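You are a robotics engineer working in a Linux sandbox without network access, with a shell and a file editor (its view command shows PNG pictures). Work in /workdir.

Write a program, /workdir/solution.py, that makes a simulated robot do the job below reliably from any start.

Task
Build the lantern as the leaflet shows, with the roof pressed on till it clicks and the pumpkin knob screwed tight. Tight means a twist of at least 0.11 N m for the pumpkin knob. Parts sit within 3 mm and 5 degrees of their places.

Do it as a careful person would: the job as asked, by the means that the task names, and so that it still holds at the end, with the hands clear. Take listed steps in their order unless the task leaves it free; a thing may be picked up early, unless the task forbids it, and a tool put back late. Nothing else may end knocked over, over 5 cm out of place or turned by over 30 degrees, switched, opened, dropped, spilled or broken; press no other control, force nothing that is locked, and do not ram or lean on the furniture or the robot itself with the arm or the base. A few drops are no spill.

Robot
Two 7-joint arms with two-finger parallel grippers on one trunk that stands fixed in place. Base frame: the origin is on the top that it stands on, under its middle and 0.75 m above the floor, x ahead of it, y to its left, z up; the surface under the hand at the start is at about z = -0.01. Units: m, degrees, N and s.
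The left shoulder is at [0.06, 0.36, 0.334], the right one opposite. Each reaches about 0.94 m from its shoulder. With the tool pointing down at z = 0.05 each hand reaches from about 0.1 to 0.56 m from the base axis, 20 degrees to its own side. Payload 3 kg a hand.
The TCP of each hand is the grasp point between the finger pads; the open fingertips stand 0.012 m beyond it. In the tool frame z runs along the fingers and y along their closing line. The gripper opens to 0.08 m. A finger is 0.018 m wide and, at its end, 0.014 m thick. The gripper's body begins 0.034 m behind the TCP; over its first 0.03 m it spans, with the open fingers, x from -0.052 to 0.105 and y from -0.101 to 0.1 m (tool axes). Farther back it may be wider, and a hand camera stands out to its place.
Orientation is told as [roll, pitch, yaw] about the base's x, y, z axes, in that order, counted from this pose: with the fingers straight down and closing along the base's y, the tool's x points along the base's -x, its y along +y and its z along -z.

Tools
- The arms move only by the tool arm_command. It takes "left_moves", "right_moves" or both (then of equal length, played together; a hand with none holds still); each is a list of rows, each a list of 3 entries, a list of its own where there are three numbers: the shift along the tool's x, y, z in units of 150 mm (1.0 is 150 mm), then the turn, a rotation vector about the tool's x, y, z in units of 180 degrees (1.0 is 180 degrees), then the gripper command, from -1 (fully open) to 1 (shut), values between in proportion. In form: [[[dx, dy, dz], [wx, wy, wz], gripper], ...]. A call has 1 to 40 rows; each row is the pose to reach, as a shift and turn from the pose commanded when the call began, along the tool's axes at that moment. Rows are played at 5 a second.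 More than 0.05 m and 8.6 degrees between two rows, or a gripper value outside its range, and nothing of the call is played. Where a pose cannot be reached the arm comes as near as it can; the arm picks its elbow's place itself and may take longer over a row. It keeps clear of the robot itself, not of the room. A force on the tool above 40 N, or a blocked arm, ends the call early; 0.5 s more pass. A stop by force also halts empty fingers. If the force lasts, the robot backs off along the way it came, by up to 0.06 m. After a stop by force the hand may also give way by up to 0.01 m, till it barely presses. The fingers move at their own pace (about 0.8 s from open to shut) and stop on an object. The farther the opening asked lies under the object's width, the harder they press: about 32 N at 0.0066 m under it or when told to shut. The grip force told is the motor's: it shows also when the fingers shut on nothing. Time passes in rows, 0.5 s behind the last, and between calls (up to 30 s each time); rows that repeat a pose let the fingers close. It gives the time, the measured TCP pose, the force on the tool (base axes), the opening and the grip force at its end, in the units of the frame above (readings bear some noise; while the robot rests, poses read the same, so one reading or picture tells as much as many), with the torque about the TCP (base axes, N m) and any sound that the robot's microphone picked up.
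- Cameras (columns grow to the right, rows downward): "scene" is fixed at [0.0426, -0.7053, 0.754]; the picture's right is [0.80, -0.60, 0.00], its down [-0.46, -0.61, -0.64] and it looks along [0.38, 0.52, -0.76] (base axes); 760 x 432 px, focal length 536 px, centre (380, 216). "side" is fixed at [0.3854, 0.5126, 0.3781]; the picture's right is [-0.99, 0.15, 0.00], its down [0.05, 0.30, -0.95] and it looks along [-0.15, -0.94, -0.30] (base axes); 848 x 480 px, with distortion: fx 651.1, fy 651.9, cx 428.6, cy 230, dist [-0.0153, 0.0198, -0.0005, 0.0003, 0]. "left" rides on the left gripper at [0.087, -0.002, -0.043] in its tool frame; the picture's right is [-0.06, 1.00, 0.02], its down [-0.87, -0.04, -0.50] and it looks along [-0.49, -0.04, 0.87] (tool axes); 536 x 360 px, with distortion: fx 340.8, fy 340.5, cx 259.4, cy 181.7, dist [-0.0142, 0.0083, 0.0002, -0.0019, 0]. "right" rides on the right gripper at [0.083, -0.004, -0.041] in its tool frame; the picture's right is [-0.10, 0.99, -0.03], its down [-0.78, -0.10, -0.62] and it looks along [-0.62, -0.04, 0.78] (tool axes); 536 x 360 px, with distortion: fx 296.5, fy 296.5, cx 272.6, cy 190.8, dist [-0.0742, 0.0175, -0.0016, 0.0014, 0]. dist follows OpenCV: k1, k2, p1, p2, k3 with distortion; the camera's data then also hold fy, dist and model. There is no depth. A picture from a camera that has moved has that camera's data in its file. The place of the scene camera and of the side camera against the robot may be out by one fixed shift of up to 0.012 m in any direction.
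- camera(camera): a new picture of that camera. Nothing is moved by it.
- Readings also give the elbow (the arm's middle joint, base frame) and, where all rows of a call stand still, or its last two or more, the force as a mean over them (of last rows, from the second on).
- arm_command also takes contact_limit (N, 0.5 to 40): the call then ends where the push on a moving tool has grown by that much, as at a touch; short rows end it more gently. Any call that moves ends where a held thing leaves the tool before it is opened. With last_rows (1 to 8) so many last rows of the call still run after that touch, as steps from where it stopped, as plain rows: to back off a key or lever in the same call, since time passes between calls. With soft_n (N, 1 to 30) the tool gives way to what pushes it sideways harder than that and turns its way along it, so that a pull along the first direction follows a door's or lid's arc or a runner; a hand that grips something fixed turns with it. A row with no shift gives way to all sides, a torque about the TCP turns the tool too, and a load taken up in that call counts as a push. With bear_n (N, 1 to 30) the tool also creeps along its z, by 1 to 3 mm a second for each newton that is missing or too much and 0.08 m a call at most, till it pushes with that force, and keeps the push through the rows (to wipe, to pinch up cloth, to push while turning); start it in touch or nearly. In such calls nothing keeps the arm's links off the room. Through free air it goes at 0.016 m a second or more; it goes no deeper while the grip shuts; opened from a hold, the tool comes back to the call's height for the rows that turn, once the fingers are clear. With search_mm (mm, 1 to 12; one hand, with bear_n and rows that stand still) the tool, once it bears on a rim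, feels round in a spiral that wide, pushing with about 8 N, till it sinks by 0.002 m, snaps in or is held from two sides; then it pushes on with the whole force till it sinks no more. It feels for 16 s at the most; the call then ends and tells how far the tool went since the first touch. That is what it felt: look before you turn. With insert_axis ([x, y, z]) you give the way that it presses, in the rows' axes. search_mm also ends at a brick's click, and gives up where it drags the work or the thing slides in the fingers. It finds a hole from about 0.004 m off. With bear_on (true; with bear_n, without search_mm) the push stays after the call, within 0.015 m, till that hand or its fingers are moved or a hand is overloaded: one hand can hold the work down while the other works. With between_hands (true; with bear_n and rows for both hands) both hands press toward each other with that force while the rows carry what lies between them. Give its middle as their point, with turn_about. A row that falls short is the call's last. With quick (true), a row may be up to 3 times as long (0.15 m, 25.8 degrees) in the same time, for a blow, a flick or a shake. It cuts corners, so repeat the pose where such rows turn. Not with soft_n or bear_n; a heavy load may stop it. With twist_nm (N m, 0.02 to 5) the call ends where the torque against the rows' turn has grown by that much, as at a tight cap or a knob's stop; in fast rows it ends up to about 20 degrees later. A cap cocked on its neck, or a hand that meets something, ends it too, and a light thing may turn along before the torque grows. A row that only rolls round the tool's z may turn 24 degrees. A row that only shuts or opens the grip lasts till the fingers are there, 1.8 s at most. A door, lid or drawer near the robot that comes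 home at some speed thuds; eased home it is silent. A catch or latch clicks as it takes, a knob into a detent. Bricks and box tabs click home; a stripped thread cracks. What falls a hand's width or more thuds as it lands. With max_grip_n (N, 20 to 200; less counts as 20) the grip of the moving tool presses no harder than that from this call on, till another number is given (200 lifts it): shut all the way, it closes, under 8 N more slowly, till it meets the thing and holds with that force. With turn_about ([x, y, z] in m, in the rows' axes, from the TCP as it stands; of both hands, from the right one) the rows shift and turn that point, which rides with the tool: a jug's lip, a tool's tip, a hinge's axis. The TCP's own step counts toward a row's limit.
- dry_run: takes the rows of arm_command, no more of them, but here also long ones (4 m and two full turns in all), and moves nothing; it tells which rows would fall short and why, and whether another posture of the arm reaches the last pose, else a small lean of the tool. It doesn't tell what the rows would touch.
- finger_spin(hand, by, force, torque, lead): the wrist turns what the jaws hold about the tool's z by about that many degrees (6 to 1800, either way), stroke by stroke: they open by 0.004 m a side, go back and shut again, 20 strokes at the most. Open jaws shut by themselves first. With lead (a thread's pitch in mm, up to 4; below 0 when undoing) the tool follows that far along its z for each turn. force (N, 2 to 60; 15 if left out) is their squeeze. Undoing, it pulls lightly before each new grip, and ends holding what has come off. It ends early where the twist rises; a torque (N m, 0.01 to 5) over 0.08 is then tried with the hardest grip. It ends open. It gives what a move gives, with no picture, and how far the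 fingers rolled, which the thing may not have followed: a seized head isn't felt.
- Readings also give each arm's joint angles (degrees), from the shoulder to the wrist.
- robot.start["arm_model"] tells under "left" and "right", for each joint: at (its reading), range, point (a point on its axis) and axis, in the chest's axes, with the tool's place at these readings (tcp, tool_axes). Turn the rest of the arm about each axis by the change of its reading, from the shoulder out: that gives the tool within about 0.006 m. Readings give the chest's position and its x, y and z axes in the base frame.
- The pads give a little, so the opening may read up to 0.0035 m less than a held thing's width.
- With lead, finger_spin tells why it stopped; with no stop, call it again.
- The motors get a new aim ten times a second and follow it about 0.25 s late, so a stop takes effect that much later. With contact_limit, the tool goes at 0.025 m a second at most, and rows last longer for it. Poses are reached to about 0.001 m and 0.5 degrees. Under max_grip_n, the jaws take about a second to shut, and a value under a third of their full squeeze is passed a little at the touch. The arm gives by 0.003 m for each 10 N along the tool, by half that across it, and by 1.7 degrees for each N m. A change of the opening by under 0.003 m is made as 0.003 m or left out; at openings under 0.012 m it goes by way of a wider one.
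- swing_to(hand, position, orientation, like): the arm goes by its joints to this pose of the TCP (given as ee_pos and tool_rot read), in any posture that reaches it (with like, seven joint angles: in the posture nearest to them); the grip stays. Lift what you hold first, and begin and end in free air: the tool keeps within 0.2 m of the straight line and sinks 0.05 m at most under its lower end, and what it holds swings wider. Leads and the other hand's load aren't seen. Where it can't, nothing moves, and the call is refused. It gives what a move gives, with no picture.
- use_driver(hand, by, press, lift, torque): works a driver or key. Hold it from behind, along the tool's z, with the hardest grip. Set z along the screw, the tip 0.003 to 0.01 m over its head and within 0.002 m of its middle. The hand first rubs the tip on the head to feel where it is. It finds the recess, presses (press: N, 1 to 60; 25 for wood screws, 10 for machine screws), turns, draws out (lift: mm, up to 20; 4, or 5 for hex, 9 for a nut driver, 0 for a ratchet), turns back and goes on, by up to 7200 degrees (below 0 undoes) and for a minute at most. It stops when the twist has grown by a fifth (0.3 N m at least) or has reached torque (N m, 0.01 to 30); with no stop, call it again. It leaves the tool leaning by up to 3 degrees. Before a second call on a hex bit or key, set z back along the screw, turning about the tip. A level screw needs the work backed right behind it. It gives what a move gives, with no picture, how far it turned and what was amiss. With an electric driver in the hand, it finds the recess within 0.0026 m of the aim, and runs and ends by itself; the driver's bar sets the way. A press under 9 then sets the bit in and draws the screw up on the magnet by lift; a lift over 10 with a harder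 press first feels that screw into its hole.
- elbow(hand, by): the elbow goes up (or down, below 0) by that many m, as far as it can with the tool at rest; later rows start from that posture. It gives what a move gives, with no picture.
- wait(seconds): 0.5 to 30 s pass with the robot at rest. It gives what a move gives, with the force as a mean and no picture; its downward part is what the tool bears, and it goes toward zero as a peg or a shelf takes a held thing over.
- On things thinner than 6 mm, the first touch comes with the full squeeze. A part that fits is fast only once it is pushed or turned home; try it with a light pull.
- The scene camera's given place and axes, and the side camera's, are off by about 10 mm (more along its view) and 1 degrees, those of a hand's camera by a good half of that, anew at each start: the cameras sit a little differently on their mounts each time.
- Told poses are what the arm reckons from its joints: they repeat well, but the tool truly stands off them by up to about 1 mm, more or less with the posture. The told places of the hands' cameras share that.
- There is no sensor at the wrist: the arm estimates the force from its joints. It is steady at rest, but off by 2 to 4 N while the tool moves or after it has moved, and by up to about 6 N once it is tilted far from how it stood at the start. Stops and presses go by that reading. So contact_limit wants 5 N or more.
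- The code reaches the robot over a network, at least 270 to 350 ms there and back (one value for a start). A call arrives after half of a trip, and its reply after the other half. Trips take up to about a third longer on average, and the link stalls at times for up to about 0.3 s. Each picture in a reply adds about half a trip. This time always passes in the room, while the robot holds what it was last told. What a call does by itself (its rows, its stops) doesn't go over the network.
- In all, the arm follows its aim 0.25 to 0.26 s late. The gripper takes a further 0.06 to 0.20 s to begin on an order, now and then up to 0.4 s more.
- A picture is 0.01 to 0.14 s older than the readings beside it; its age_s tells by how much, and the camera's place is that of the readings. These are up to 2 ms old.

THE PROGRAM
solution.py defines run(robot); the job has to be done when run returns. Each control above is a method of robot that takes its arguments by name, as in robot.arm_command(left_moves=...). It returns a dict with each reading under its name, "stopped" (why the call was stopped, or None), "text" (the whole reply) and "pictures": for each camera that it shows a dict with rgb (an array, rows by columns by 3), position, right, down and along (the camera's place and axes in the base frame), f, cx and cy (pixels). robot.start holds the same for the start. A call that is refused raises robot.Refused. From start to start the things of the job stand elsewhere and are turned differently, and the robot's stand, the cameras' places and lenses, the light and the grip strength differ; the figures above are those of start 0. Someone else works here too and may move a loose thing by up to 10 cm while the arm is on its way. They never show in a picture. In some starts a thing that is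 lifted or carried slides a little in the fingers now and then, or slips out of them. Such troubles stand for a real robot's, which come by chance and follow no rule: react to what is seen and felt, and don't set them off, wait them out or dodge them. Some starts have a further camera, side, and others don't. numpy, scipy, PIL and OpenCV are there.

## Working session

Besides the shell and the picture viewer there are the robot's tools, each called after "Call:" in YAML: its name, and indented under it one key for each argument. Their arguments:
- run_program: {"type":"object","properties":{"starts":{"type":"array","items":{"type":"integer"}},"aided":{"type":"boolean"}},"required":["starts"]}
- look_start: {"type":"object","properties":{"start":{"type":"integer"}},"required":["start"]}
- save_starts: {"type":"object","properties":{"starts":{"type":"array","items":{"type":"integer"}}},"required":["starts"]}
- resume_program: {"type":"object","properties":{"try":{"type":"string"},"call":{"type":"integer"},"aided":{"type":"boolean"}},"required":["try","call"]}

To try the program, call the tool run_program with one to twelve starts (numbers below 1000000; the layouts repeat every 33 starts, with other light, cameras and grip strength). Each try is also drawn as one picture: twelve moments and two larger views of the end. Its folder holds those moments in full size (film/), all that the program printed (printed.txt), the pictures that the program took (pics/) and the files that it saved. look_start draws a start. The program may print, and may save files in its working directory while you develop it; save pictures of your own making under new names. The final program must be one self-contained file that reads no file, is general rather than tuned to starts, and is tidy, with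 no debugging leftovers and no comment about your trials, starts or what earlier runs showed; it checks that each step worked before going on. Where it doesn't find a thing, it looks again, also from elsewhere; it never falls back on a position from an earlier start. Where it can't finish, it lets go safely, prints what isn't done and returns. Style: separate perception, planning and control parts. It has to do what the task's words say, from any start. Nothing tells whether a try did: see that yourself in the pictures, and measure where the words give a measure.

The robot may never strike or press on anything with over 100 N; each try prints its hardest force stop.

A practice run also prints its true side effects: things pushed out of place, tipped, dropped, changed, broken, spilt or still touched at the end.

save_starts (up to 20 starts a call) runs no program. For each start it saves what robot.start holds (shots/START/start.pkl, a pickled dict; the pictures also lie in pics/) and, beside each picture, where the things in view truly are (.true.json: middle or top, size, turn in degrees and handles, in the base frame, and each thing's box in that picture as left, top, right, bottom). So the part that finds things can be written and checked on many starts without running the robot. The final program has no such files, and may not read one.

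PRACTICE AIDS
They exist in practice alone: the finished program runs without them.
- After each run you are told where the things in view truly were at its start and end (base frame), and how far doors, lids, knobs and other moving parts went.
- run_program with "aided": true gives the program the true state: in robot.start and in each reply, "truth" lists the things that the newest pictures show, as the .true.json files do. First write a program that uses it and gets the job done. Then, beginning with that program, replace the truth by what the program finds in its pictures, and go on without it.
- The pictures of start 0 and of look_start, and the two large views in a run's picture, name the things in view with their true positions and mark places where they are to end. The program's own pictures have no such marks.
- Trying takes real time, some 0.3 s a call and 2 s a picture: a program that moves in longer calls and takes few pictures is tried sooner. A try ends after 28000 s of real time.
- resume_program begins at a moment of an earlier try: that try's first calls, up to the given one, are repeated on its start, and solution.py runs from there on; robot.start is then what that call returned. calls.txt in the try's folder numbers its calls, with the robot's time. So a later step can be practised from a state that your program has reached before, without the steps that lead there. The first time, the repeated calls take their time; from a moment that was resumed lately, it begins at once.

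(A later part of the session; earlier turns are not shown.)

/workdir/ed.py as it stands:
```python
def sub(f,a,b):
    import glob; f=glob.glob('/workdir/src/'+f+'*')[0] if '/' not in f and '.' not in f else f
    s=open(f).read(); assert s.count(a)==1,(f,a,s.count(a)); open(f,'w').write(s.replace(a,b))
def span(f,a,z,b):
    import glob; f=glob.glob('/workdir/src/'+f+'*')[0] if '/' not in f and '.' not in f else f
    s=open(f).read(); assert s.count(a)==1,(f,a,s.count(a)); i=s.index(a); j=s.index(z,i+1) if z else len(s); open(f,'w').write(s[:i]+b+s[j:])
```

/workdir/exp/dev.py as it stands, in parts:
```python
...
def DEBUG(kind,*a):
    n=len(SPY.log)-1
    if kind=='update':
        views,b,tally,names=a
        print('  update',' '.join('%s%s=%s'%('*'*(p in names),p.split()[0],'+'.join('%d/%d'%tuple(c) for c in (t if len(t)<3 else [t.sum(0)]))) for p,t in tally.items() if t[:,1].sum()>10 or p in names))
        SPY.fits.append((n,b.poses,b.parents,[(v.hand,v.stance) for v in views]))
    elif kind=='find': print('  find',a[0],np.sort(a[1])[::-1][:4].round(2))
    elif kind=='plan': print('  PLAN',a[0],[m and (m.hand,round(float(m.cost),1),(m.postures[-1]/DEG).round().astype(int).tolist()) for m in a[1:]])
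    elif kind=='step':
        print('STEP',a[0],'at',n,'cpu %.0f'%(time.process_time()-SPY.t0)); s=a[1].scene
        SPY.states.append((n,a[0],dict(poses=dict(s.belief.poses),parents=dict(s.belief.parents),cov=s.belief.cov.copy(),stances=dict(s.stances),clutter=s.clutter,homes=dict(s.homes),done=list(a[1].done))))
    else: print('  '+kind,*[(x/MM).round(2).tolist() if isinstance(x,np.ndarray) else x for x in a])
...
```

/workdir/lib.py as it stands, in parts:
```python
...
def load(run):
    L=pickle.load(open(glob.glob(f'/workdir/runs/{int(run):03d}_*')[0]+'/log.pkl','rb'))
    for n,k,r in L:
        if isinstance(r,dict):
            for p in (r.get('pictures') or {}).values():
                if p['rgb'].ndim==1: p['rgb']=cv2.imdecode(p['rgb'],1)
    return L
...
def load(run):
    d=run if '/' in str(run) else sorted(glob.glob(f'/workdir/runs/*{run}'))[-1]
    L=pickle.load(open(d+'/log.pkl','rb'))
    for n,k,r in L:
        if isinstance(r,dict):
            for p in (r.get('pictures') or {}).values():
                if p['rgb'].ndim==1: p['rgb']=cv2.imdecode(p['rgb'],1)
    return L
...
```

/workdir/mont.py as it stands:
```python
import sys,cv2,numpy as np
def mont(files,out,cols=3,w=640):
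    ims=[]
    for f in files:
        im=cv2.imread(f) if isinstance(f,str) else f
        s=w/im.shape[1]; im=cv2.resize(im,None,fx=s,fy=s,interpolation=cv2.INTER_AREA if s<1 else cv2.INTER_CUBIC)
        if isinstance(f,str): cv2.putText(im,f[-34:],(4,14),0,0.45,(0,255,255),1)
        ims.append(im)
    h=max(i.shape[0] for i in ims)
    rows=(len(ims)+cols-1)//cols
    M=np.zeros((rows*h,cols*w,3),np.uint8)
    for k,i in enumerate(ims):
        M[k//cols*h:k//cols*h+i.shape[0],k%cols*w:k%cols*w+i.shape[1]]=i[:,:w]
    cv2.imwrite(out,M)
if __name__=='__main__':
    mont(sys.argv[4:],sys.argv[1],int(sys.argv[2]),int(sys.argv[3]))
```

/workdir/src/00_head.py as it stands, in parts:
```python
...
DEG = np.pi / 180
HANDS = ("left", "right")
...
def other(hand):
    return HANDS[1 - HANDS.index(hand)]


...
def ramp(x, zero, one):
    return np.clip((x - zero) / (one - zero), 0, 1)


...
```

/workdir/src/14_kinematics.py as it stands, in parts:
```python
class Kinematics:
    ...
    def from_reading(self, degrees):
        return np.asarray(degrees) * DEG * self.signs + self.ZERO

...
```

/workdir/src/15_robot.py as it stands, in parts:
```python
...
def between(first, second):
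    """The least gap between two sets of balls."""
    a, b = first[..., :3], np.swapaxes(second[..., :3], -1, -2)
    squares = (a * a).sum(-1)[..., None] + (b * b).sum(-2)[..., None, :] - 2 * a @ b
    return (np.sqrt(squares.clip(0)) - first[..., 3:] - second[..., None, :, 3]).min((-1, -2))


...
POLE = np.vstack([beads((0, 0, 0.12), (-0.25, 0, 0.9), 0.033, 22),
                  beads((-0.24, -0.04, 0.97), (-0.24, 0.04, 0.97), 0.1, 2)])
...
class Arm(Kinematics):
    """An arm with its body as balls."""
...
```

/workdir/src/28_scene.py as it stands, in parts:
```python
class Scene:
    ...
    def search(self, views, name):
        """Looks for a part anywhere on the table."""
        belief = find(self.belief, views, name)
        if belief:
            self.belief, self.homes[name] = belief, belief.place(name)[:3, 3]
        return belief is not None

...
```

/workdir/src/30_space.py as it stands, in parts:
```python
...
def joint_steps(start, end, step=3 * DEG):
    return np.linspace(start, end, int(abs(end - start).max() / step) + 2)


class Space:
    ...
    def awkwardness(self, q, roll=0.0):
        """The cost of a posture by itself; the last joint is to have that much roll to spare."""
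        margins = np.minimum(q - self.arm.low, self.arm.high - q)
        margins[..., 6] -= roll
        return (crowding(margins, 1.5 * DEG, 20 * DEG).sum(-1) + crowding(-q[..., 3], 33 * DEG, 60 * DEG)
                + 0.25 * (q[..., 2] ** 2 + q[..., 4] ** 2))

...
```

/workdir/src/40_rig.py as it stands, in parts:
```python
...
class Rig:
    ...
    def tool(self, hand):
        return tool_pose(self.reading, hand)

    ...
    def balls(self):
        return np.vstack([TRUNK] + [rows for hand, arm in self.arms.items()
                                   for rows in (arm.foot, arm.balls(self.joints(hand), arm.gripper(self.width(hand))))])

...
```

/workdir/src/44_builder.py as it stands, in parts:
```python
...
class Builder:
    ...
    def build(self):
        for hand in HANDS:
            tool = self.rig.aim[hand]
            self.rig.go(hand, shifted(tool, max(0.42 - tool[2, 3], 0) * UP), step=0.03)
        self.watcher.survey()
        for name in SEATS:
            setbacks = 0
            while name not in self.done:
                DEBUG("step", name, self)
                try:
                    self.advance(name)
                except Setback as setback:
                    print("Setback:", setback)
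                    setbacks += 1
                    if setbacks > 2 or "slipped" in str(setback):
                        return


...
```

```bash
cd /workdir && python3 - <<'E'
from ed import *
sub('exp/dev.py',"SPY.fits.append((n,b.poses,b.parents,","SPY.fits.append((n,dict(b.poses),dict(b.parents),")
E
./sh 2 | tail -75 | cut -c1-230
```

```text
  update frame=54/86 holder=146/150 *orange=50/68 purple=14/14
  #249 dry_run left {}
  #250 go left 407.1 [0.2692,0.0262,0.0945] [0.0,-0.1,-96.1] q [ 54   5   4 157  -1  18 -38]  F [-0.7,-0.7,0.6] 0.12 g 0.0201 0.1 
  #252 camera left cpu 37
  update frame=21/63 holder=140/147 *orange=65/93
  #253 go left 411.5 [0.2686,0.0261,0.0639] [0.0,-0.1,-96.1] q [ 54  11   3 156  -3  12 -36]  F [-0.1,-0.4,1.2] 0.05 g 0.0201 0.1 
  #254 go left 412.9 [0.272,0.0255,0.0639] [0.0,-0.1,-96.1] q [ 54  11   3 156  -3  13 -37]  F [-0.8,-0.9,0.5] 0.04 g 0.0201 0.0 
  #255 go left 414.6 [0.272,0.0255,0.0638] [0.0,-0.1,-96.1] q [ 54  11   3 156  -3  13 -37]  F [-0.9,-0.9,0.5] 0.04 g 0.003 36.0 
  #256 go left 417.8 [0.2718,0.0255,0.1489] [0.0,-0.1,-96.1] q [ 53  -5   5 157   1  28 -39]  F [-0.3,0.1,-1.8] -0.31 g 0.003 36.4 
STEP orange pane at 256 cpu 37
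  #257 swing_to left 419.7 [0.318,-0.0644,0.2617] [3.3,-14.9,-67.1] q [ 50  -9   9 145   0  28  -8] dq 2 F [-0.5,0.4,-1.0] -0.05 g 0.003 35.9 
  #258 swing_to left 421.8 [0.3046,-0.1854,0.1812] [-0.2,0.0,-29.7] q [ 64  19   2 116  -1  44  37] dq 2 F [-0.2,1.4,1.2] -0.07 g 0.003 36.1 
  #259 swing_to right 425.4 [0.312,-0.3999,0.2151] [46.5,-6.2,36.0] q [-23 -15  -3 156  23  82 -77] dq 0 F [2.0,-0.2,-1.0] 0.2 g 0.0801 0.0 
  #261 camera left cpu 38
  #262 camera right cpu 38
  update *frame=187/214+79/101 holder=23/23+14/16 roof=124/124+98/110 knob=0/0+19/19 candle=42/49+30/36 yellow=20/27+6/7 purple=21/21+3/3 green=28/28+10/10 *orange=78/82+74/79
  misfit orange pane [[-0.66,0.36,-24.96],[-0.49,0.66,-25.24],[-0.57,0.51,-25.11],[-0.58,0.52,-25.1]]
  #263 go left 430.8 [0.3046,-0.1851,0.1568] [0.1,0.0,-29.3] q [ 64  22   2 117  -1  42  37]  F [-1.2,-0.1,2.0] 0.04 g 0.003 35.8 
  #265 camera left cpu 39
  #266 camera right cpu 39
  update *frame=155/209+79/101 roof=134/135+99/110 knob=0/0+19/19 candle=45/54+15/21 yellow=15/29+0/1 purple=22/22+3/3 green=29/30+10/10 *orange=77/82+69/78
  misfit orange pane [[-0.02,-0.07,-4.28],[-0.16,-0.31,-4.27],[-0.09,-0.19,-4.27],[-0.09,-0.19,-4.28]]
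  #267 go left 436.3 [0.3044,-0.1848,0.1529] [0.0,0.3,-29.6] q [ 64  22   2 117  -1  41  37]  F [-0.3,-0.4,1.1] 0.1 g 0.003 36.1 
  #269 camera left cpu 39
  #270 camera right cpu 39
  update *frame=167/217+78/101 roof=134/135+100/110 knob=0/0+19/19 candle=51/56+12/18 yellow=17/30+0/1 purple=21/21+3/3 green=29/30+10/10 *orange=78/82+65/76
  misfit orange pane [[0.27,-0.36,-0.35],[0.32,-0.27,0.15],[0.3,-0.32,-0.1],[0.3,-0.32,-0.1]]
  #271 go left 441.9 [0.3048,-0.1851,0.1527] [0.0,-0.2,-29.2] q [ 64  22   2 117  -1  41  38]  F [0.5,0.1,1.4] 0.13 g 0.003 36.0 
  #273 camera left cpu 39
  #274 camera right cpu 39
  update *frame=164/212+78/101 roof=133/134+98/110 knob=0/0+19/19 candle=51/56+10/17 yellow=18/29+0/0 purple=20/20+3/3 green=30/30+10/10 *orange=77/82+66/76
  misfit orange pane [[-0.27,0.58,0.22],[-0.49,0.19,-0.07],[-0.39,0.39,0.08],[-0.38,0.38,0.08]]
  #275 go left 447.6 [0.3044,-0.1845,0.1527] [-0.1,0.2,-29.5] q [ 63  22   3 117  -1  41  37]  F [-0.3,0.2,1.1] 0.09 g 0.003 36.1 
  #277 camera left cpu 40
  #278 camera right cpu 40
  update *frame=164/211+79/101 roof=134/135+101/110 knob=0/0+18/19 candle=50/56+11/18 yellow=17/29+0/0 purple=20/21+3/3 green=30/30+9/9 *orange=77/82+65/76
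  misfit orange pane [[0.3,-0.32,-0.11],[0.29,-0.33,0.19],[0.29,-0.32,0.04],[0.29,-0.32,0.04]]
  #279 go left 453.2 [0.3047,-0.185,0.1528] [-0.1,-0.1,-29.7] q [ 63  22   3 117  -2  41  37]  F [0.4,-0.9,0.3] 0.05 g 0.003 35.9 
  #281 camera left cpu 40
  #282 camera right cpu 40
  update *frame=188/212+79/101 roof=135/136+100/110 knob=0/0+19/19 candle=50/56+11/18 yellow=16/29+0/0 purple=20/20+3/3 green=29/30+9/9 *orange=78/82+66/77
  misfit orange pane [[-0.39,0.15,0.18],[-0.25,0.41,-0.0],[-0.31,0.27,0.09],[-0.32,0.28,0.09]]
  #283 go left 458.9 [0.3042,-0.1849,0.1527] [0.0,-0.1,-29.4] q [ 63  22   3 117  -2  41  38]  F [0.2,-0.7,1.2] 0.13 g 0.003 35.6 
  #285 camera left cpu 41
  #286 camera right cpu 41
  update *frame=168/209+79/101 roof=133/135+101/110 knob=0/0+19/19 candle=50/56+10/17 yellow=17/29+0/0 purple=20/20+3/4 green=29/30+9/9 *orange=78/82+63/75
  misfit orange pane [[0.27,0.07,0.28],[0.18,-0.09,-0.01],[0.22,-0.01,0.14],[0.23,-0.01,0.13]]
  #287 go left 463.6 [0.304,-0.185,0.1461] [0.0,-0.1,-29.4] q [ 63  23   3 117  -2  40  38]  F [0.3,-0.9,1.5] 0.17 g 0.003 36.0 
  #289 camera left cpu 41
  #290 camera right cpu 41
  update *frame=175/209+78/101 roof=131/133+101/110 knob=0/0+19/19 candle=49/58+7/13 yellow=17/29+0/0 purple=17/19+3/3 green=31/31+9/9 *orange=77/77+55/66
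  depth orange pane [[0.16,0.18,3.97],[0.08,0.03,3.64],[0.12,0.11,3.81],[0.12,0.1,3.81]]
  #291 go left 471.1 [0.304,-0.1851,0.0727] [0.0,-0.2,-29.4] q [ 65  31   1 116  -2  32  38]  F [-1.4,-0.5,-0.1] 0.08 g 0.003 36.1 
  #292 go left 472.7 [0.304,-0.1851,0.0727] [0.0,-0.2,-29.4] q [ 65  31   1 117  -2  32  38]  F [-1.4,-0.6,0.2] 0.08 g 0.0159 0.1 
  #293 go left 475.0 [0.3039,-0.1849,0.1326] [0.0,-0.1,-29.4] q [ 64  24   2 117  -1  38  37]  F [0.0,-0.7,-0.5] -0.3 g 0.0159 0.0 
  #295 camera left cpu 41
  #296 camera right cpu 42
  update frame=198/210+53/74 holder=0/0+12/16 roof=135/142+100/110 knob=0/0+19/19 candle=44/61+20/21 yellow=15/26+5/9 purple=15/15+14/15 green=32/34+9/9 *orange=58/68+17/19
  seated orange pane [[0.03,0.05,0.12],[0.02,0.03,0.21],[0.02,0.04,0.17],[0.02,0.04,0.16]]
STEP roof at 296 cpu 42
  PLAN roof [('left',0.0,[-68,53,0,-81,0,134,167]),None]
  #297 go left 479.9 [0.3039,-0.185,0.1325] [0.0,-0.2,-29.4] q [ 64  24   2 117  -1  38  37]  F [0.0,-0.8,-0.6] -0.31 g 0.0519 0.0 
  #298 swing_to right 482.8 [0.4909,-0.3602,0.5394] [-0.1,-4.8,-0.1] q [  0 -25   0 115   0  85   0] dq 0 F [2.1,-1.1,0.1] 0.12 g 0.0801 0.1 
  #299 swing_to left 488.7 [0.3319,-0.3103,0.125] [0.1,-0.2,125.1] q [  66   45    2   83   -2   53 -166] dq 2 F [-0.5,1.6,0.2] -0.03 g 0.0519 0.1 
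  #301 camera left cpu 42
  update frame=43/81 holder=9/11 *roof=131/177 knob=20/21 green=16/17
  #302 dry_run left {}
  #303 go left 494.2 [0.332,-0.311,0.0696] [0.1,-0.2,125.1] q [  67   50    1   82   -1   48 -167]  F [-2.3,-0.2,1.6] 0.13 g 0.0519 0.1 
  #305 camera left cpu 43
  update frame=25/56 *roof=129/218
  #306 go left 498.6 [0.3318,-0.3109,0.0402] [0.1,-0.2,125.1] q [  67   54    1   80   -1   46 -166]  F [-0.6,-0.5,1.0] 0.02 g 0.0519 0.0 
  #307 go left 500.7 [0.3316,-0.3109,0.0403] [0.1,-0.2,125.1] q [  67   54    1   80   -1   46 -166]  F [-0.9,0.1,0.7] -0.03 g 0.0348 35.5 
  #308 go left 502.5 [0.3326,-0.3105,0.0753] [0.1,-0.1,125.1] q [  66   50    2   82   -2   48 -166]  F [-1.1,-0.8,0.0] -0.18 g 0.0 28.0 {'stopped': 'stopped in row 5 (left hand): the held thing left the tool; the commanded pose i
Setback: the roof slipped out of the fingers
Done: ['candle','yellow pane','purple pane','green pane','orange pane']
```

View /workdir/start0/pics/000_scene.png

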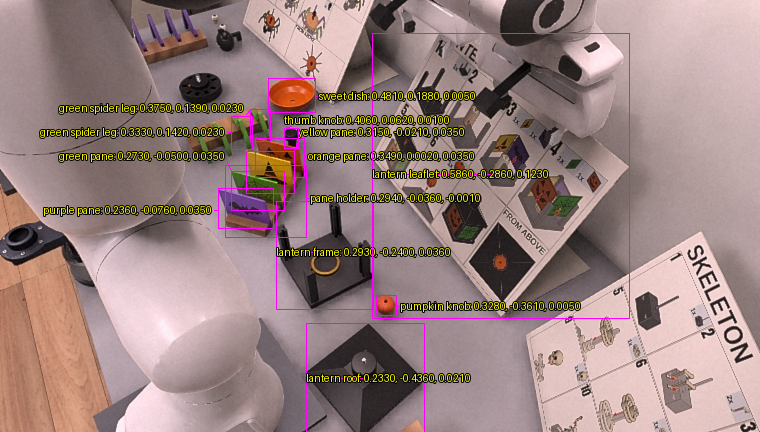

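```bash
cd /workdir && python3 - <<'E'
from ed import *
sub('44',"""if setbacks > 2 or "slipped" in str(setback):""","if setbacks > 5:")
sub('30',"+ 0.25 * (q[..., 2] ** 2 + q[..., 4] ** 2))","+ 0.25 * (q[..., 2] ** 2 + q[..., 4] ** 2) + 0.2 * ramp(margins[..., 6], 90 * DEG, 0))")
E
python3 - <<'E'
import pickle
S=pickle.load(open('/workdir/shots/0/start.pkl','rb'))
print(S['arm_model']['left']['range'],S['arm_model']['right']['range'])
E
./sh 2 | grep -n -B3 -A6 REFUSED | cut -c1-330
./mk exp/dev.py
```

```text
[[-164.0, 164.0], [-99.0, 99.0], [-164.0, 164.0], [6.0, 174.0], [-164.0, 164.0], [-33.0, 179.0], [-209.0, 119.0]] [[-164.0, 164.0], [-99.0, 99.0], [-164.0, 164.0], [6.0, 174.0], [-164.0, 164.0], [-33.0, 179.0], [-209.0, 119.0]]
224-  #207 swing_to left 329.5 [0.4696,-0.1181,0.2882] [14.2,-12.7,-102.9] q [ 44   9   5 120   1  32 -53] dq 6 F [0.4,0.2,-1.8] -0.06 g 0.003 35.9 
225-  #208 swing_to left 331.0 [0.3702,-0.1666,0.1817] [-0.2,-0.1,-119.2] q [ 57  21   2 113  -1  46 -59] dq 2 F [-0.2,-0.6,1.4] 0.07 g 0.003 35.9 
226-  #209 swing_to right 335.1 [0.209,-0.0658,0.5961] [-20.5,-42.7,129.5] q [ 45 -57   0 140  39  72 -81] dq 0 F [2.3,-0.6,-1.1] 0.21 g 0.0801 0.0 
227:  # swing_to REFUSED it found no way there; nothing moved
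228-Setback: the robot refused: it found no way there; nothing moved
229-STEP green pane at 210 cpu 32
230-  #211 swing_to right 338.4 [0.4909,-0.3609,0.5392] [-0.1,-5.0,-0.1] q [  0 -25   0 115   0  85   0] dq 0 F [2.4,-2.1,-1.3] 0.23 g 0.0801 0.0 
231-  #212 go left 339.4 [0.3703,-0.1663,0.1918] [-0.1,-0.1,-119.2] q [ 57  20   2 113  -1  47 -59]  F [-0.8,-0.8,-1.0] -0.07 g 0.003 36.1 
232-  #213 swing_to left 340.5 [0.3704,-0.1664,0.1826] [-0.1,-0.1,-119.2] q [ 57  21   3 113  -1  46 -59] dq 3 F [0.0,0.7,0.7] 0.16 g 0.003 36.4 
233-  #214 swing_to right 344.3 [0.3921,-0.1915,0.7856] [-65.9,-10.3,108.4] q [ 36 -51  -4 124 -17  42 -64] dq 28 F [0.9,-0.3,-0.8] -0.03 g 0.0801 0.2 
```

Call:
run_program:
  starts: [0,1,2,3,5,6,7,8]
  aided: true

```text
start 0: the program ran to its end; ended at 5 s after 3 calls; force stops 0; side effects: none; picture: runs/019_start0/film.png
truly, at the start (base frame, m): lantern frame middle [0.293, -0.24, 0.036], turned -95.0 degrees; battery candle middle [0.054, -0.24, 0.026], turned -137.0 degrees; orange pane middle [0.349, 0.002, 0.035], turned 125.0 degrees; green pane middle [0.273, -0.05, 0.035], turned -55.0 degrees; purple pane middle [0.236, -0.076, 0.035], turned -55.0 degrees; yellow pane middle [0.315, -0.021, 0.035], turned 125.0 degrees; lantern roof middle [0.233, -0.436, 0.021], turned -85.0 degrees; pumpkin knob middle [0.328, -0.361, 0.005], turned -142.0 degrees; lantern leaflet middle [0.586, -0.286, 0.123], turned -97.0 degrees; thumb knob middle [0.406, 0.062, 0.01], turned 81.0 degrees; pane holder middle [0.294, -0.036, -0.001], turned -55.0 degrees; green spider leg middle [0.375, 0.139, 0.023], turned -95.0 degrees; sweet dish middle [0.481, 0.188, 0.005], turned 85.0 degrees; green spider leg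 middle [0.333, 0.142, 0.023], turned -95.0 degrees
truly, at the end (base frame, m): lantern frame middle [0.293, -0.24, 0.036], turned -95.0 degrees; battery candle middle [0.054, -0.24, 0.026], turned -137.0 degrees; orange pane middle [0.349, 0.002, 0.035], turned 125.0 degrees; green pane middle [0.273, -0.05, 0.035], turned -55.0 degrees; purple pane middle [0.236, -0.076, 0.035], turned -55.0 degrees; yellow pane middle [0.315, -0.021, 0.035], turned 125.0 degrees; lantern roof middle [0.233, -0.436, 0.021], turned -85.0 degrees; pumpkin knob middle [0.328, -0.361, 0.005], turned -142.0 degrees; lantern leaflet middle [0.586, -0.286, 0.123], turned -97.0 degrees

start 1: the program ran to its end; ended at 359 s after 214 calls; force stops 0; side effects: none; picture: runs/019_start1/film.png
truly, at the start (base frame, m): lantern frame middle [0.362, -0.481, 0.042], turned -85.0 degrees; battery candle middle [0.449, -0.59, 0.031], turned -3.0 degrees; orange pane middle [0.308, -0.336, 0.04], turned 81.0 degrees; green pane middle [0.403, -0.351, 0.04], turned 81.0 degrees; purple pane middle [0.444, -0.357, 0.04], turned -99.0 degrees; yellow pane middle [0.353, -0.343, 0.04], turned -99.0 degrees; lantern roof middle [0.182, -0.625, 0.027], turned -23.0 degrees; pumpkin knob middle [0.45, -0.464, 0.01], turned 179.0 degrees; spider leaflet middle [0.618, 0.122, 0.128], turned -86.0 degrees; pane holder middle [0.378, -0.347, 0.005], turned -99.0 degrees; sweet dish middle [0.472, -0.059, 0.01], turned 94.0 degrees; lantern leaflet middle [0.632, -0.407, 0.128], turned -92.0 degrees; thumb knob middle [0.43, -0.143, 0.015], turned 96.0 degrees; green spider leg middle [0.373, -0.109, 0.028], turned -86.0 degrees; skeleton arm middle [0.329, -0.847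, 0.091], turned -86.0 degrees; skeleton arm middle [0.285, -0.85, 0.091], turned -86.0 degrees
truly, at the end (base frame, m): lantern frame middle [0.362, -0.481, 0.042], turned -85.0 degrees; battery candle middle [0.362, -0.48, 0.045], turned 178.0 degrees; orange pane middle [0.308, -0.336, 0.04], turned 81.0 degrees; green pane middle [0.403, -0.351, 0.04], turned 81.0 degrees; purple pane middle [0.444, -0.357, 0.04], turned -99.0 degrees; yellow pane middle [0.353, -0.343, 0.04], turned -99.0 degrees; lantern roof middle [0.182, -0.625, 0.027], turned -23.0 degrees; pumpkin knob middle [0.45, -0.464, 0.01], turned 179.0 degrees; green spider leg middle [0.373, -0.109, 0.028], turned -86.0 degrees; thumb knob middle [0.43, -0.143, 0.015], turned 96.0 degrees; green spider leg middle [0.331, -0.111, 0.028], turned -86.0 degrees; green spider leg middle [0.289, -0.114, 0.028], turned -86.0 degrees; green spider leg middle [0.247, -0.117, 0.028], turned -86.0 degrees; green leg holder middle [0.308, -0.085, 0.008], turned -86.0 degrees; sweet dish middle [0.472, -0.059, 0.01], turned 94.0 degrees; pane holder middle [0.378, -0.347, 0.005], turned -99.0 degrees

start 2: the program ran to its end; ended at 238 s after 155 calls; force stops 0; side effects: none; picture: runs/019_start2/film.png
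truly, at the start (base frame, m): lantern frame middle [0.328, -0.143, 0.039], turned -30.0 degrees; battery candle middle [0.143, -0.075, 0.028], turned 46.0 degrees; orange pane middle [0.27, 0.025, 0.037], turned 84.0 degrees; green pane middle [0.366, 0.015, 0.037], turned 84.0 degrees; purple pane middle [0.407, 0.01, 0.037], turned -96.0 degrees; yellow pane middle [0.316, 0.02, 0.037], turned -96.0 degrees; lantern roof middle [0.332, -0.311, 0.024], turned -100.0 degrees; pumpkin knob middle [0.176, -0.197, 0.007], turned 163.0 degrees; lantern leaflet middle [0.593, -0.085, 0.125], turned -77.0 degrees; skeleton arm middle [0.316, -0.529, 0.088], turned -84.0 degrees; skeleton leaflet middle [0.527, -0.667, 0.125], turned -79.0 degrees; thumb knob middle [0.417, 0.125, 0.012], turned 98.0 degrees; limb holder middle [0.272, -0.537, 0.028], turned -84.0 degrees; pane holder middle [0.341, 0.018, 0.002], turned -96.0 degrees; sweet dish middle [0.435, 0.253, 0.007], turned 97.0 degrees; green spider leg middle [0.337, 0.211, 0.025], turned -84.0 degrees
truly, at the end (base frame, m): lantern frame middle [0.328, -0.143, 0.039], turned -30.0 degrees; battery candle middle [0.328, -0.144, 0.042], turned 123.0 degrees; orange pane middle [0.27, 0.025, 0.037], turned 84.0 degrees; green pane middle [0.366, 0.015, 0.037], turned 84.0 degrees; purple pane middle [0.407, 0.01, 0.037], turned -96.0 degrees; yellow pane middle [0.314, 0.021, 0.037], turned -96.0 degrees; lantern roof middle [0.332, -0.311, 0.024], turned -100.0 degrees; pumpkin knob middle [0.176, -0.197, 0.007], turned 163.0 degrees; thumb knob middle [0.417, 0.125, 0.012], turned 98.0 degrees; green spider leg middle [0.337, 0.211, 0.025], turned -84.0 degrees; green spider leg middle [0.295, 0.207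, 0.025], turned -84.0 degrees; green spider leg middle [0.253, 0.203, 0.025], turned -84.0 degrees; pane holder middle [0.341, 0.018, 0.002], turned -96.0 degrees; green spider leg middle [0.211, 0.198, 0.025], turned -84.0 degrees; sweet dish middle [0.435, 0.253, 0.007], turned 97.0 degrees; green leg holder middle [0.271, 0.233, 0.005], turned -84.0 degrees

start 3: the program ran to its end; ended at 267 s after 180 calls; force stops 0; side effects: none; picture: runs/019_start3/film.png
truly, at the start (base frame, m): lantern frame middle [0.296, -0.17, 0.04], turned 77.0 degrees; battery candle middle [0.126, -0.217, 0.029], turned 129.0 degrees; orange pane middle [0.374, -0.391, 0.038], turned 94.0 degrees; green pane middle [0.237, -0.401, 0.038], turned -86.0 degrees; purple pane middle [0.333, -0.394, 0.038], turned 94.0 degrees; yellow pane middle [0.283, -0.398, 0.038], turned -86.0 degrees; lantern roof middle [0.244, -0.01, 0.025], turned 94.0 degrees; pumpkin knob middle [0.156, -0.127, 0.008], turned 156.0 degrees; skeleton arm middle [0.191, -0.557, 0.089], turned -96.0 degrees; skeleton leaflet middle [0.397, -0.75, 0.126], turned -46.0 degrees; pane holder middle [0.308, -0.396, 0.003], turned -86.0 degrees; skeleton arm middle [0.147, -0.553, 0.089], turned -96.0 degrees; lantern leaflet middle [0.541, -0.267, 0.126], turned -91.0 degrees; limb holder middle [0.146, -0.556, 0.029], turned -96.0 degrees; thumb knob middle [0.421, 0.07, 0.013], turned 35.0 degrees; skeleton leg middle [0.072, -0.524, 0.038], turned -96.0 degrees
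truly, at the end (base frame, m): lantern frame middle [0.296, -0.17, 0.04], turned 77.0 degrees; battery candle middle [0.296, -0.171, 0.043], turned 161.0 degrees; orange pane middle [0.374, -0.391, 0.038], turned 94.0 degrees; green pane middle [0.237, -0.401, 0.038], turned -86.0 degrees; purple pane middle [0.333, -0.394, 0.038], turned 94.0 degrees; yellow pane middle [0.283, -0.398, 0.038], turned -86.0 degrees; lantern roof middle [0.244, -0.01, 0.025], turned 94.0 degrees; pumpkin knob middle [0.156, -0.127, 0.008], turned 156.0 degrees; pane holder middle [0.308, -0.396, 0.003], turned -86.0 degrees; skeleton arm middle [0.191, -0.557, 0.089], turned -96.0 degrees; skeleton arm middle [0.147, -0.553, 0.089], turned -96.0 degrees; limb holder middle [0.146, -0.556, 0.029], turned -96.0 degrees; skeleton leg middle [0.072, -0.524, 0.038], turned -96.0 degrees; skeleton leg middle [0.067, -0.572, 0.038], turned -96.0 degrees; lantern leaflet middle [0.541, -0.267, 0.126], turned -91.0 degrees; skull middle [-0.019, -0.585, 0.017], turned -65.0 degrees

start 5: the program ran to its end; ended at 704 s after 510 calls; force stops 0; side effects: none; picture: runs/019_start5/film.png
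truly, at the start (base frame, m): lantern frame middle [0.308, -0.135, 0.043], turned -121.0 degrees; battery candle middle [0.16, -0.119, 0.033], turned -59.0 degrees; orange pane middle [0.353, -0.309, 0.042], turned -98.0 degrees; green pane middle [0.262, -0.295, 0.042], turned 82.0 degrees; purple pane middle [0.303, -0.301, 0.042], turned -98.0 degrees; yellow pane middle [0.399, -0.316, 0.042], turned 82.0 degrees; lantern roof middle [0.222, 0.061, 0.028], turned -7.0 degrees; pumpkin knob middle [0.117, -0.191, 0.012], turned 132.0 degrees; lantern leaflet middle [0.571, -0.126, 0.13], turned -97.0 degrees; skeleton arm middle [0.266, -0.47, 0.093], turned -90.0 degrees; skeleton arm middle [0.222, -0.471, 0.093], turned -90.0 degrees; skeleton leaflet middle [0.422, -0.663, 0.13], turned -94.0 degrees; limb holder middle [0.221, -0.475, 0.032], turned -90.0 degrees; skeleton leg middle [0.145, -0.499, 0.042], turned -90.0 degrees; thumb knob middle [0.452, 0.15, 0.017], turned 57.0 degrees; skeleton leg middle [0.144, -0.451, 0.042], turned -90.0 degrees
truly, at the end (base frame, m): lantern frame middle [0.308, -0.135, 0.043], turned -121.0 degrees; battery candle middle [0.121, -0.103, 0.016], turned -108.0 degrees; orange pane middle [0.353, -0.309, 0.042], turned -98.0 degrees; green pane middle [0.262, -0.295, 0.042], turned 82.0 degrees; purple pane middle [0.303, -0.301, 0.042], turned -98.0 degrees; yellow pane middle [0.399, -0.316, 0.042], turned 82.0 degrees; lantern roof middle [0.222, 0.061, 0.028], turned -7.0 degrees; pumpkin knob middle [0.117, -0.191, 0.012], turned 132.0 degrees; stone tomb middle [0.141, -0.686, 0.086], turned -59.0 degrees; skeleton leg middle [0.145, -0.499, 0.042], turned -90.0 degrees; vertebra middle [0.016, -0.647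, 0.003], turned -61.0 degrees; vertebra middle [0.062, -0.597, 0.003], turned -83.0 degrees; skeleton arm middle [0.222, -0.471, 0.093], turned -90.0 degrees; skull middle [0.01, -0.499, 0.02], turned -36.0 degrees; skeleton leg middle [0.144, -0.451, 0.042], turned -90.0 degrees; green spider leg middle [0.229, 0.263, 0.03], turned -90.0 degrees

start 6: the program ran to its end; ended at 141 s after 86 calls; force stops 0; side effects: lantern candle is still touched; picture: runs/019_start6/film.png
truly, at the start (base frame, m): lantern frame middle [0.357, -0.325, 0.037], turned -130.0 degrees; battery candle middle [0.176, -0.439, 0.027], turned -105.0 degrees; orange pane middle [0.243, -0.536, 0.036], turned 87.0 degrees; green pane middle [0.339, -0.541, 0.036], turned 87.0 degrees; purple pane middle [0.289, -0.539, 0.036], turned -93.0 degrees; yellow pane middle [0.381, -0.544, 0.036], turned -93.0 degrees; lantern roof middle [0.297, -0.146, 0.022], turned -92.0 degrees; pumpkin knob middle [0.065, -0.478, 0.006], turned 48.0 degrees; skeleton arm middle [0.279, -0.69, 0.087], turned -86.0 degrees; pane holder middle [0.314, -0.54, 0.0], turned -93.0 degrees; thumb knob middle [0.424, -0.017, 0.011], turned 82.0 degrees; skeleton arm middle [0.235, -0.693, 0.087], turned -86.0 degrees; green spider leg middle [0.325, 0.048, 0.024], turned -86.0 degrees; sweet dish middle [0.424, 0.098, 0.006], turned 94.0 degrees; limb holder middle [0.235, -0.697, 0.026], turned -86.0 degrees; lantern leaflet middle [0.579, -0.281, 0.124], turned -94.0 degrees
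truly, at the end (base frame, m): lantern frame middle [0.357, -0.325, 0.037], turned -130.0 degrees; battery candle middle [0.457, -0.284, 0.351], turned -65.0 degrees; orange pane middle [0.243, -0.536, 0.036], turned 87.0 degrees; green pane middle [0.339, -0.541, 0.036], turned 87.0 degrees; purple pane middle [0.289, -0.539, 0.036], turned -93.0 degrees; yellow pane middle [0.381, -0.544, 0.036], turned -93.0 degrees; lantern roof middle [0.297, -0.146, 0.022], turned -92.0 degrees; pumpkin knob middle [0.065, -0.478, 0.006], turned 48.0 degrees; lantern leaflet middle [0.579, -0.281, 0.124], turned -94.0 degrees; green spider leg middle [0.199, 0.04, 0.024], turned -86.0 degrees; green spider leg middle [0.241, 0.043, 0.024], turned -86.0 degrees; green spider leg middle [0.283, 0.046, 0.024], turned -86.0 degrees; green leg holder middle [0.26, 0.072, 0.004], turned -86.0 degrees; green spider leg middle [0.325, 0.048, 0.024], turned -86.0 degrees; thumb knob middle [0.424, -0.017, 0.011], turned 82.0 degrees; spider body middle [0.259, 0.227, 0.017], turned -143.0 degrees

start 7: the program ran to its end; ended at 402 s after 257 calls; force stops 0; side effects: lantern pane green is still touched; picture: runs/019_start7/film.png
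truly, at the start (base frame, m): lantern frame middle [0.314, -0.271, 0.043], turned -94.0 degrees; battery candle middle [0.175, -0.244, 0.032], turned -42.0 degrees; orange pane middle [0.328, -0.017, 0.041], turned 120.0 degrees; green pane middle [0.248, -0.063, 0.041], turned -60.0 degrees; purple pane middle [0.292, -0.038, 0.041], turned 120.0 degrees; yellow pane middle [0.208, -0.086, 0.041], turned -60.0 degrees; lantern roof middle [0.298, -0.439, 0.028], turned -88.0 degrees; pumpkin knob middle [0.162, -0.45, 0.011], turned -123.0 degrees; lantern leaflet middle [0.569, -0.221, 0.129], turned -88.0 degrees; thumb knob middle [0.454, 0.043, 0.016], turned 99.0 degrees; skeleton arm middle [0.23, -0.632, 0.092], turned -90.0 degrees; sweet dish middle [0.427, 0.134, 0.011], turned 88.0 degrees; green spider leg middle [0.331, 0.101, 0.029], turned -90.0 degrees; skeleton arm middle [0.186, -0.632, 0.092], turned -90.0 degrees; green spider leg middle [0.289, 0.102, 0.029], turned -90.0 degrees; pane holder middle [0.27, -0.05, 0.006], turned -60.0 degrees
truly, at the end (base frame, m): lantern frame middle [0.314, -0.271, 0.043], turned -94.0 degrees; battery candle middle [0.314, -0.271, 0.046], turned -120.0 degrees; orange pane middle [0.328, -0.017, 0.041], turned 120.0 degrees; green pane middle [0.31, -0.319, 0.159], turned 177.0 degrees; purple pane middle [0.362, -0.274, 0.049], turned 86.0 degrees; yellow pane middle [0.317, -0.223, 0.049], turned 176.0 degrees; lantern roof middle [0.298, -0.439, 0.028], turned -88.0 degrees; pumpkin knob middle [0.162, -0.45, 0.011], turned -123.0 degrees; lantern leaflet middle [0.569, -0.221, 0.129], turned -88.0 degrees; pane holder middle [0.27, -0.05, 0.006], turned -60.0 degrees; skeleton arm middle [0.23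, -0.632, 0.092], turned -90.0 degrees; skeleton arm middle [0.186, -0.632, 0.092], turned -90.0 degrees; limb holder middle [0.185, -0.635, 0.032], turned -90.0 degrees; skeleton leg middle [0.109, -0.611, 0.041], turned -90.0 degrees; thumb knob middle [0.454, 0.043, 0.016], turned 99.0 degrees; green spider leg middle [0.331, 0.101, 0.029], turned -90.0 degrees

start 8: the program ran to its end; ended at 7 s after 4 calls; force stops 0; side effects: none; picture: runs/019_start8/film.png
truly, at the start (base frame, m): lantern frame middle [0.303, -0.141, 0.041], turned 98.0 degrees; battery candle middle [0.078, -0.141, 0.031], turned -23.0 degrees; orange pane middle [0.237, -0.009, 0.04], turned 97.0 degrees; green pane middle [0.374, 0.007, 0.04], turned -83.0 degrees; purple pane middle [0.333, 0.002, 0.04], turned 97.0 degrees; yellow pane middle [0.28, -0.004, 0.039], turned -83.0 degrees; lantern roof middle [0.338, -0.4, 0.026], turned 178.0 degrees; pumpkin knob middle [0.169, -0.209, 0.01], turned -137.0 degrees; lantern leaflet middle [0.57, -0.097, 0.128], turned -80.0 degrees; skeleton arm middle [0.303, -0.553, 0.091], turned -85.0 degrees; skeleton arm middle [0.259, -0.557, 0.091], turned -85.0 degrees; skeleton leaflet middle [0.506, -0.683, 0.128], turned -78.0 degrees; thumb knob middle [0.366, 0.096, 0.015], turned 110.0 degrees; limb holder middle [0.259, -0.561, 0.03], turned -85.0 degrees; pane holder middle [0.308, -0.001, 0.004], turned -83.0 degrees; skeleton leg middle [0.18, -0.545, 0.04], turned -85.0 degrees
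truly, at the end (base frame, m): lantern frame middle [0.303, -0.141, 0.041], turned 98.0 degrees; battery candle middle [0.078, -0.141, 0.031], turned -23.0 degrees; orange pane middle [0.237, -0.009, 0.04], turned 97.0 degrees; green pane middle [0.374, 0.007, 0.04], turned -83.0 degrees; purple pane middle [0.333, 0.002, 0.04], turned 97.0 degrees; yellow pane middle [0.28, -0.004, 0.039], turned -83.0 degrees; lantern roof middle [0.338, -0.4, 0.026], turned 178.0 degrees; pumpkin knob middle [0.169, -0.209, 0.01], turned -137.0 degrees; lantern leaflet middle [0.57, -0.097, 0.128], turned -80.0 degrees
```

```bash
cd /workdir && cat > dg <<'E'
#!/usr/bin/env python3
"""dg [RUN] : digest of all starts of a run"""
import glob,sys,re
run=sys.argv[1] if len(sys.argv)>1 else sorted(glob.glob('/workdir/runs/*'))[-1].split('/')[-1][:3]
for d in sorted(glob.glob(f'/workdir/runs/{int(run):03d}_*'),key=lambda d:int(re.findall(r'\d+',d)[1])):
    t=open(d+'/printed.txt').read(); out=[]; last=None; n='0'
    for l in t.splitlines():
        if m:=re.match(r'  #(\d+)',l): n=m[1]
        if m:=re.match(r'STEP (\w+).* at (\d+)',l):
            if m[1]!=last: out.append(f'[{m[1]}@{m[2]}]'); last=m[1]
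        elif 'REFUSED' in l: out.append(f'refused@{n}')
        elif l.startswith('  #') and (m:=re.search(r"'stopped': '[^:]*: (.{0,28})",l)): out.append(f'<{m[1]}@{n}>')
        elif l.startswith('  #') and (m:=re.search(r"'heard': (.{0,28})",l)): out.append(f'~{m[1]}@{n}')
        elif l.startswith('CRASH'): out.append('\n'+'\n'.join(x for x in t[t.index('CRASH'):].strip().splitlines()[-7:] if '^^' not in x)); break
        elif l.strip() and not l.startswith((' ','stroke')): out.append(l.replace('Setback: ','!')[:110]+'@'+n)
    print(d.split('_')[-1],' '.join(out))
E
chmod +x dg; ./dg
```

```text
start0 refused@2 
    self.reading = self._call(self.robot.swing_to, hand=hand, position=tool[:3, 3].tolist(),
                              orientation=angles.tolist(), like=arm.to_reading(q).tolist())
  File "solution.py", line 1452, in _call
    raise Setback(f"the robot refused: {refusal}") from None
<run_path>.Setback: the robot refused: it found no way there; nothing moved
start1 [candle@66] !the candle was not where it had been@83 [yellow@121] !the yellow pane was not where it had been@139 !the yellow pane was not where it had been@154 !the yellow pane was not where it had been@169 !the yellow pane was not where it had been@184 !the yellow pane was not where it had been@199 !the yellow pane was not where it had been@214 Done: ['candle']@214
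start2 [candle@65] !the candle was not where it had been@78 [yellow@131] <the held thing left the tool@143> !the yellow pane slipped out of the fingers@143 
  File "solution.py", line 777, in find
    spots, yaws = likely_spots(prior, views, name, 10), np.arange(0, 2 * np.pi / SYMMETRY[name], 15 * DEG)
  File "solution.py", line 723, in likely_spots
    for colour, height, size in CUES[name]:
KeyError: 'yellow pane'
start3 [candle@67] [yellow@105] refused@119 !the robot refused: it found no way there; nothing moved@119 refused@131 !the robot refused: it found no way there; nothing moved@131 refused@143 !the robot refused: it found no way there; nothing moved@143 refused@155 !the robot refused: it found no way there; nothing moved@155 refused@168 !the robot refused: it found no way there; nothing moved@168 refused@179 !the robot refused: it found no way there; nothing moved@179 Done: ['candle']@179
start5 [candle@66] <the held thing left the tool@78> !the candle slipped out of the fingers@78 !the candle is not to be found@163 !the candle is not to be found@251 !the candle is not to be found@336 !the candle is not to be found@423 !the candle is not to be found@510 Done: []@510
start6 [candle@64] refused@78 !the robot refused: it found no way there; nothing moved@78 refused@81 !the robot refused: it found no way there; nothing moved@81 refused@81 !the robot refused: it found no way there; nothing moved@81 refused@81 !the robot refused: it found no way there; nothing moved@81 refused@81 !the robot refused: it found no way there; nothing moved@81 refused@81 !the robot refused: it found no way there; nothing moved@81 Done: []@81
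start7 [candle@67] [yellow@122] [purple@163] [green@224] refused@241 !the robot refused: it found no way there; nothing moved@241 refused@244 !the robot refused: it found no way there; nothing moved@244 refused@247 !the robot refused: it found no way there; nothing moved@247 refused@250 !the robot refused: it found no way there; nothing moved@250 refused@253 !the robot refused: it found no way there; nothing moved@253 refused@256 !the robot refused: it found no way there; nothing moved@256 Done: ['candle', 'yellow pane', 'purple pane']@256
start8 refused@3 
    self.reading = self._call(self.robot.swing_to, hand=hand, position=tool[:3, 3].tolist(),
                              orientation=angles.tolist(), like=arm.to_reading(q).tolist())
  File "solution.py", line 1452, in _call
    raise Setback(f"the robot refused: {refusal}") from None
<run_path>.Setback: the robot refused: it found no way there; nothing moved
```

```bash
cd /workdir && cat > sw.py <<'E'
from lib import *
rows=[]
for d in sorted(sum((glob.glob(f'runs/{int(r):03d}_*') for r in sys.argv[1:]),[])):
    L=pickle.load(open(d+'/log.pkl','rb')); st=L[0][2]; A={h:Arm(h,st) for h in HANDS}; last=st
    for i,(n,k,r) in enumerate(L):
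        if n=='swing_to':
            h=k['hand']; a=A[h]; o=A[other(h)]; q0=a.from_reading(last[h+'_joint angles']); q1=a.from_reading(k['like']); qo=o.from_reading(last[other(h)+'_joint angles'])
            Q=joint_steps(q0,q1); P=a.tool(Q)[:,:3,3]; u=P[-1]-P[0]; t=((P-P[0])@u/(u@u+1e-9)).clip(0,1); dev=np.linalg.norm(P-P[0]-t[:,None]*u,axis=1).max()
            sink=min(P[0,2],P[-1,2])-P[:,2].min(); B=a.balls(Q)
            dq=abs(a.from_reading(r[h+'_joint angles'])-q1).max()/DEG if isinstance(r,dict) else -1
            rows.append((d[5:],i,h[0],round(dq),np.round([dev,sink,between(B,o.balls(qo)).min(),between(B,o.foot).min(),between(B,POLE).min(),between(B[:,20:],B[:,:7]).min(),between(B[:,15:],a.foot).min()],3).tolist(),(q0/DEG).round().astype(int).tolist(),(q1/DEG).round().astype(int).tolist(), r['time']-last['time'] if isinstance(r,dict) else 0))
        if isinstance(r,dict) and 'left_ee_pos' in r: last=r
print('dev sink other otherfoot pole self foot')
seen=set()
for r in rows:
    if (r[3]<0 or r[3]>15) and (k:=(r[0],str(np.round(np.array(r[6])/8)))) not in seen: seen.add(k); print(*r)
ok=np.array([r[4] for r in rows if 0<=r[3]<=15]); print(len(ok),ok.min(0),ok.max(0))
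E
python3 sw.py 18 19
```

```text
dev sink other otherfoot pole self foot
018_start2 210 r -1 [0.039, 0.0, 0.043, 0.443, 0.112, 0.15, 0.187] [45, -57, 0, -140, 39, 108, -81] [90, -89, -1, -164, 78, 121, -162] 0
018_start2 214 r 28 [0.026, 0.0, 0.148, 0.524, 0.213, 0.316, 0.31] [0, -25, 0, -115, 0, 95, 0] [64, -54, -15, -121, -44, 127, -47] 3.8000000000000114
018_start2 215 r 54 [0.039, 0.0, 0.166, 0.54, 0.217, 0.258, 0.263] [36, -51, -4, -124, -17, 138, -64] [127, -84, -29, -127, -89, 159, -93] 3.1999999999999886
019_start0 3 l -1 [0.004, 0.0, -0.004, 0.438, 0.22, 0.431, 0.411] [-44, 32, 3, -59, -1, 92, -42] [-41, 23, -2, -59, -16, 94, -41] 0
019_start3 120 l -1 [0.013, 0.0, 0.05, 0.068, 0.102, 0.403, 0.377] [-69, 52, -2, -52, 11, 105, 20] [-92, 28, 17, -88, 25, 123, 71] 0
019_start3 180 l -1 [0.001, 0.0, 0.059, 0.051, 0.093, 0.424, 0.392] [-71, 63, -5, -52, 5, 114, 11] [-81, 46, 9, -70, 24, 114, 27] 0
019_start6 79 r -1 [0.019, 0.0, 0.197, 0.524, 0.214, 0.031, 0.032] [4, 5, -59, -162, -161, 211, 2] [9, -22, -27, -164, -154, 196, -41] 0
019_start6 82 r -1 [0.029, 0.0, 0.184, 0.524, 0.217, 0.078, 0.087] [1, -31, -17, -164, -90, 203, -82] [2, -25, -8, -165, -38, 169, -116] 0
019_start7 242 r -1 [0.044, 0.0, 0.073, 0.524, 0.217, 0.237, 0.241] [0, -25, 0, -115, 0, 95, 0] [-29, 4, -5, -128, 5, 83, -16] 0
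019_start7 245 r -1 [0.015, 0.0, 0.08, 0.524, 0.217, 0.268, 0.283] [0, -25, 0, -115, 0, 95, 0] [-27, -8, 7, -124, 8, 91, -16] 0
019_start7 248 r -1 [0.028, 0.0, 0.073, 0.524, 0.217, 0.231, 0.241] [0, -25, 0, -115, 0, 95, 0] [-44, 6, 6, -129, 32, 83, -25] 0
019_start7 251 r -1 [0.024, 0.0, 0.079, 0.524, 0.217, 0.25, 0.26] [0, -25, 0, -115, 0, 95, 0] [-28, -2, 2, -126, 12, 84, -22] 0
019_start7 254 r -1 [0.037, 0.0, 0.075, 0.524, 0.217, 0.275, 0.278] [0, -25, 0, -115, 0, 95, 0] [-41, 8, -5, -125, 30, 91, -21] 0
019_start7 257 r -1 [0.021, 0.0, 0.082, 0.524, 0.217, 0.272, 0.287] [0, -25, 0, -115, 0, 95, 0] [-30, -6, 6, -122, 4, 85, -25] 0
019_start8 4 r -1 [0.018, 0.0, 0.033, 0.342, 0.215, 0.232, 0.252] [33, -28, -9, -126, -1, 87, 0] [57, -31, 1, -133, 2, 93, -11] 0
493 [ 0.     0.    -0.037  0.03   0.015  0.031  0.032] [0.106 0.009 0.515 0.576 0.27  0.436 0.424]
```

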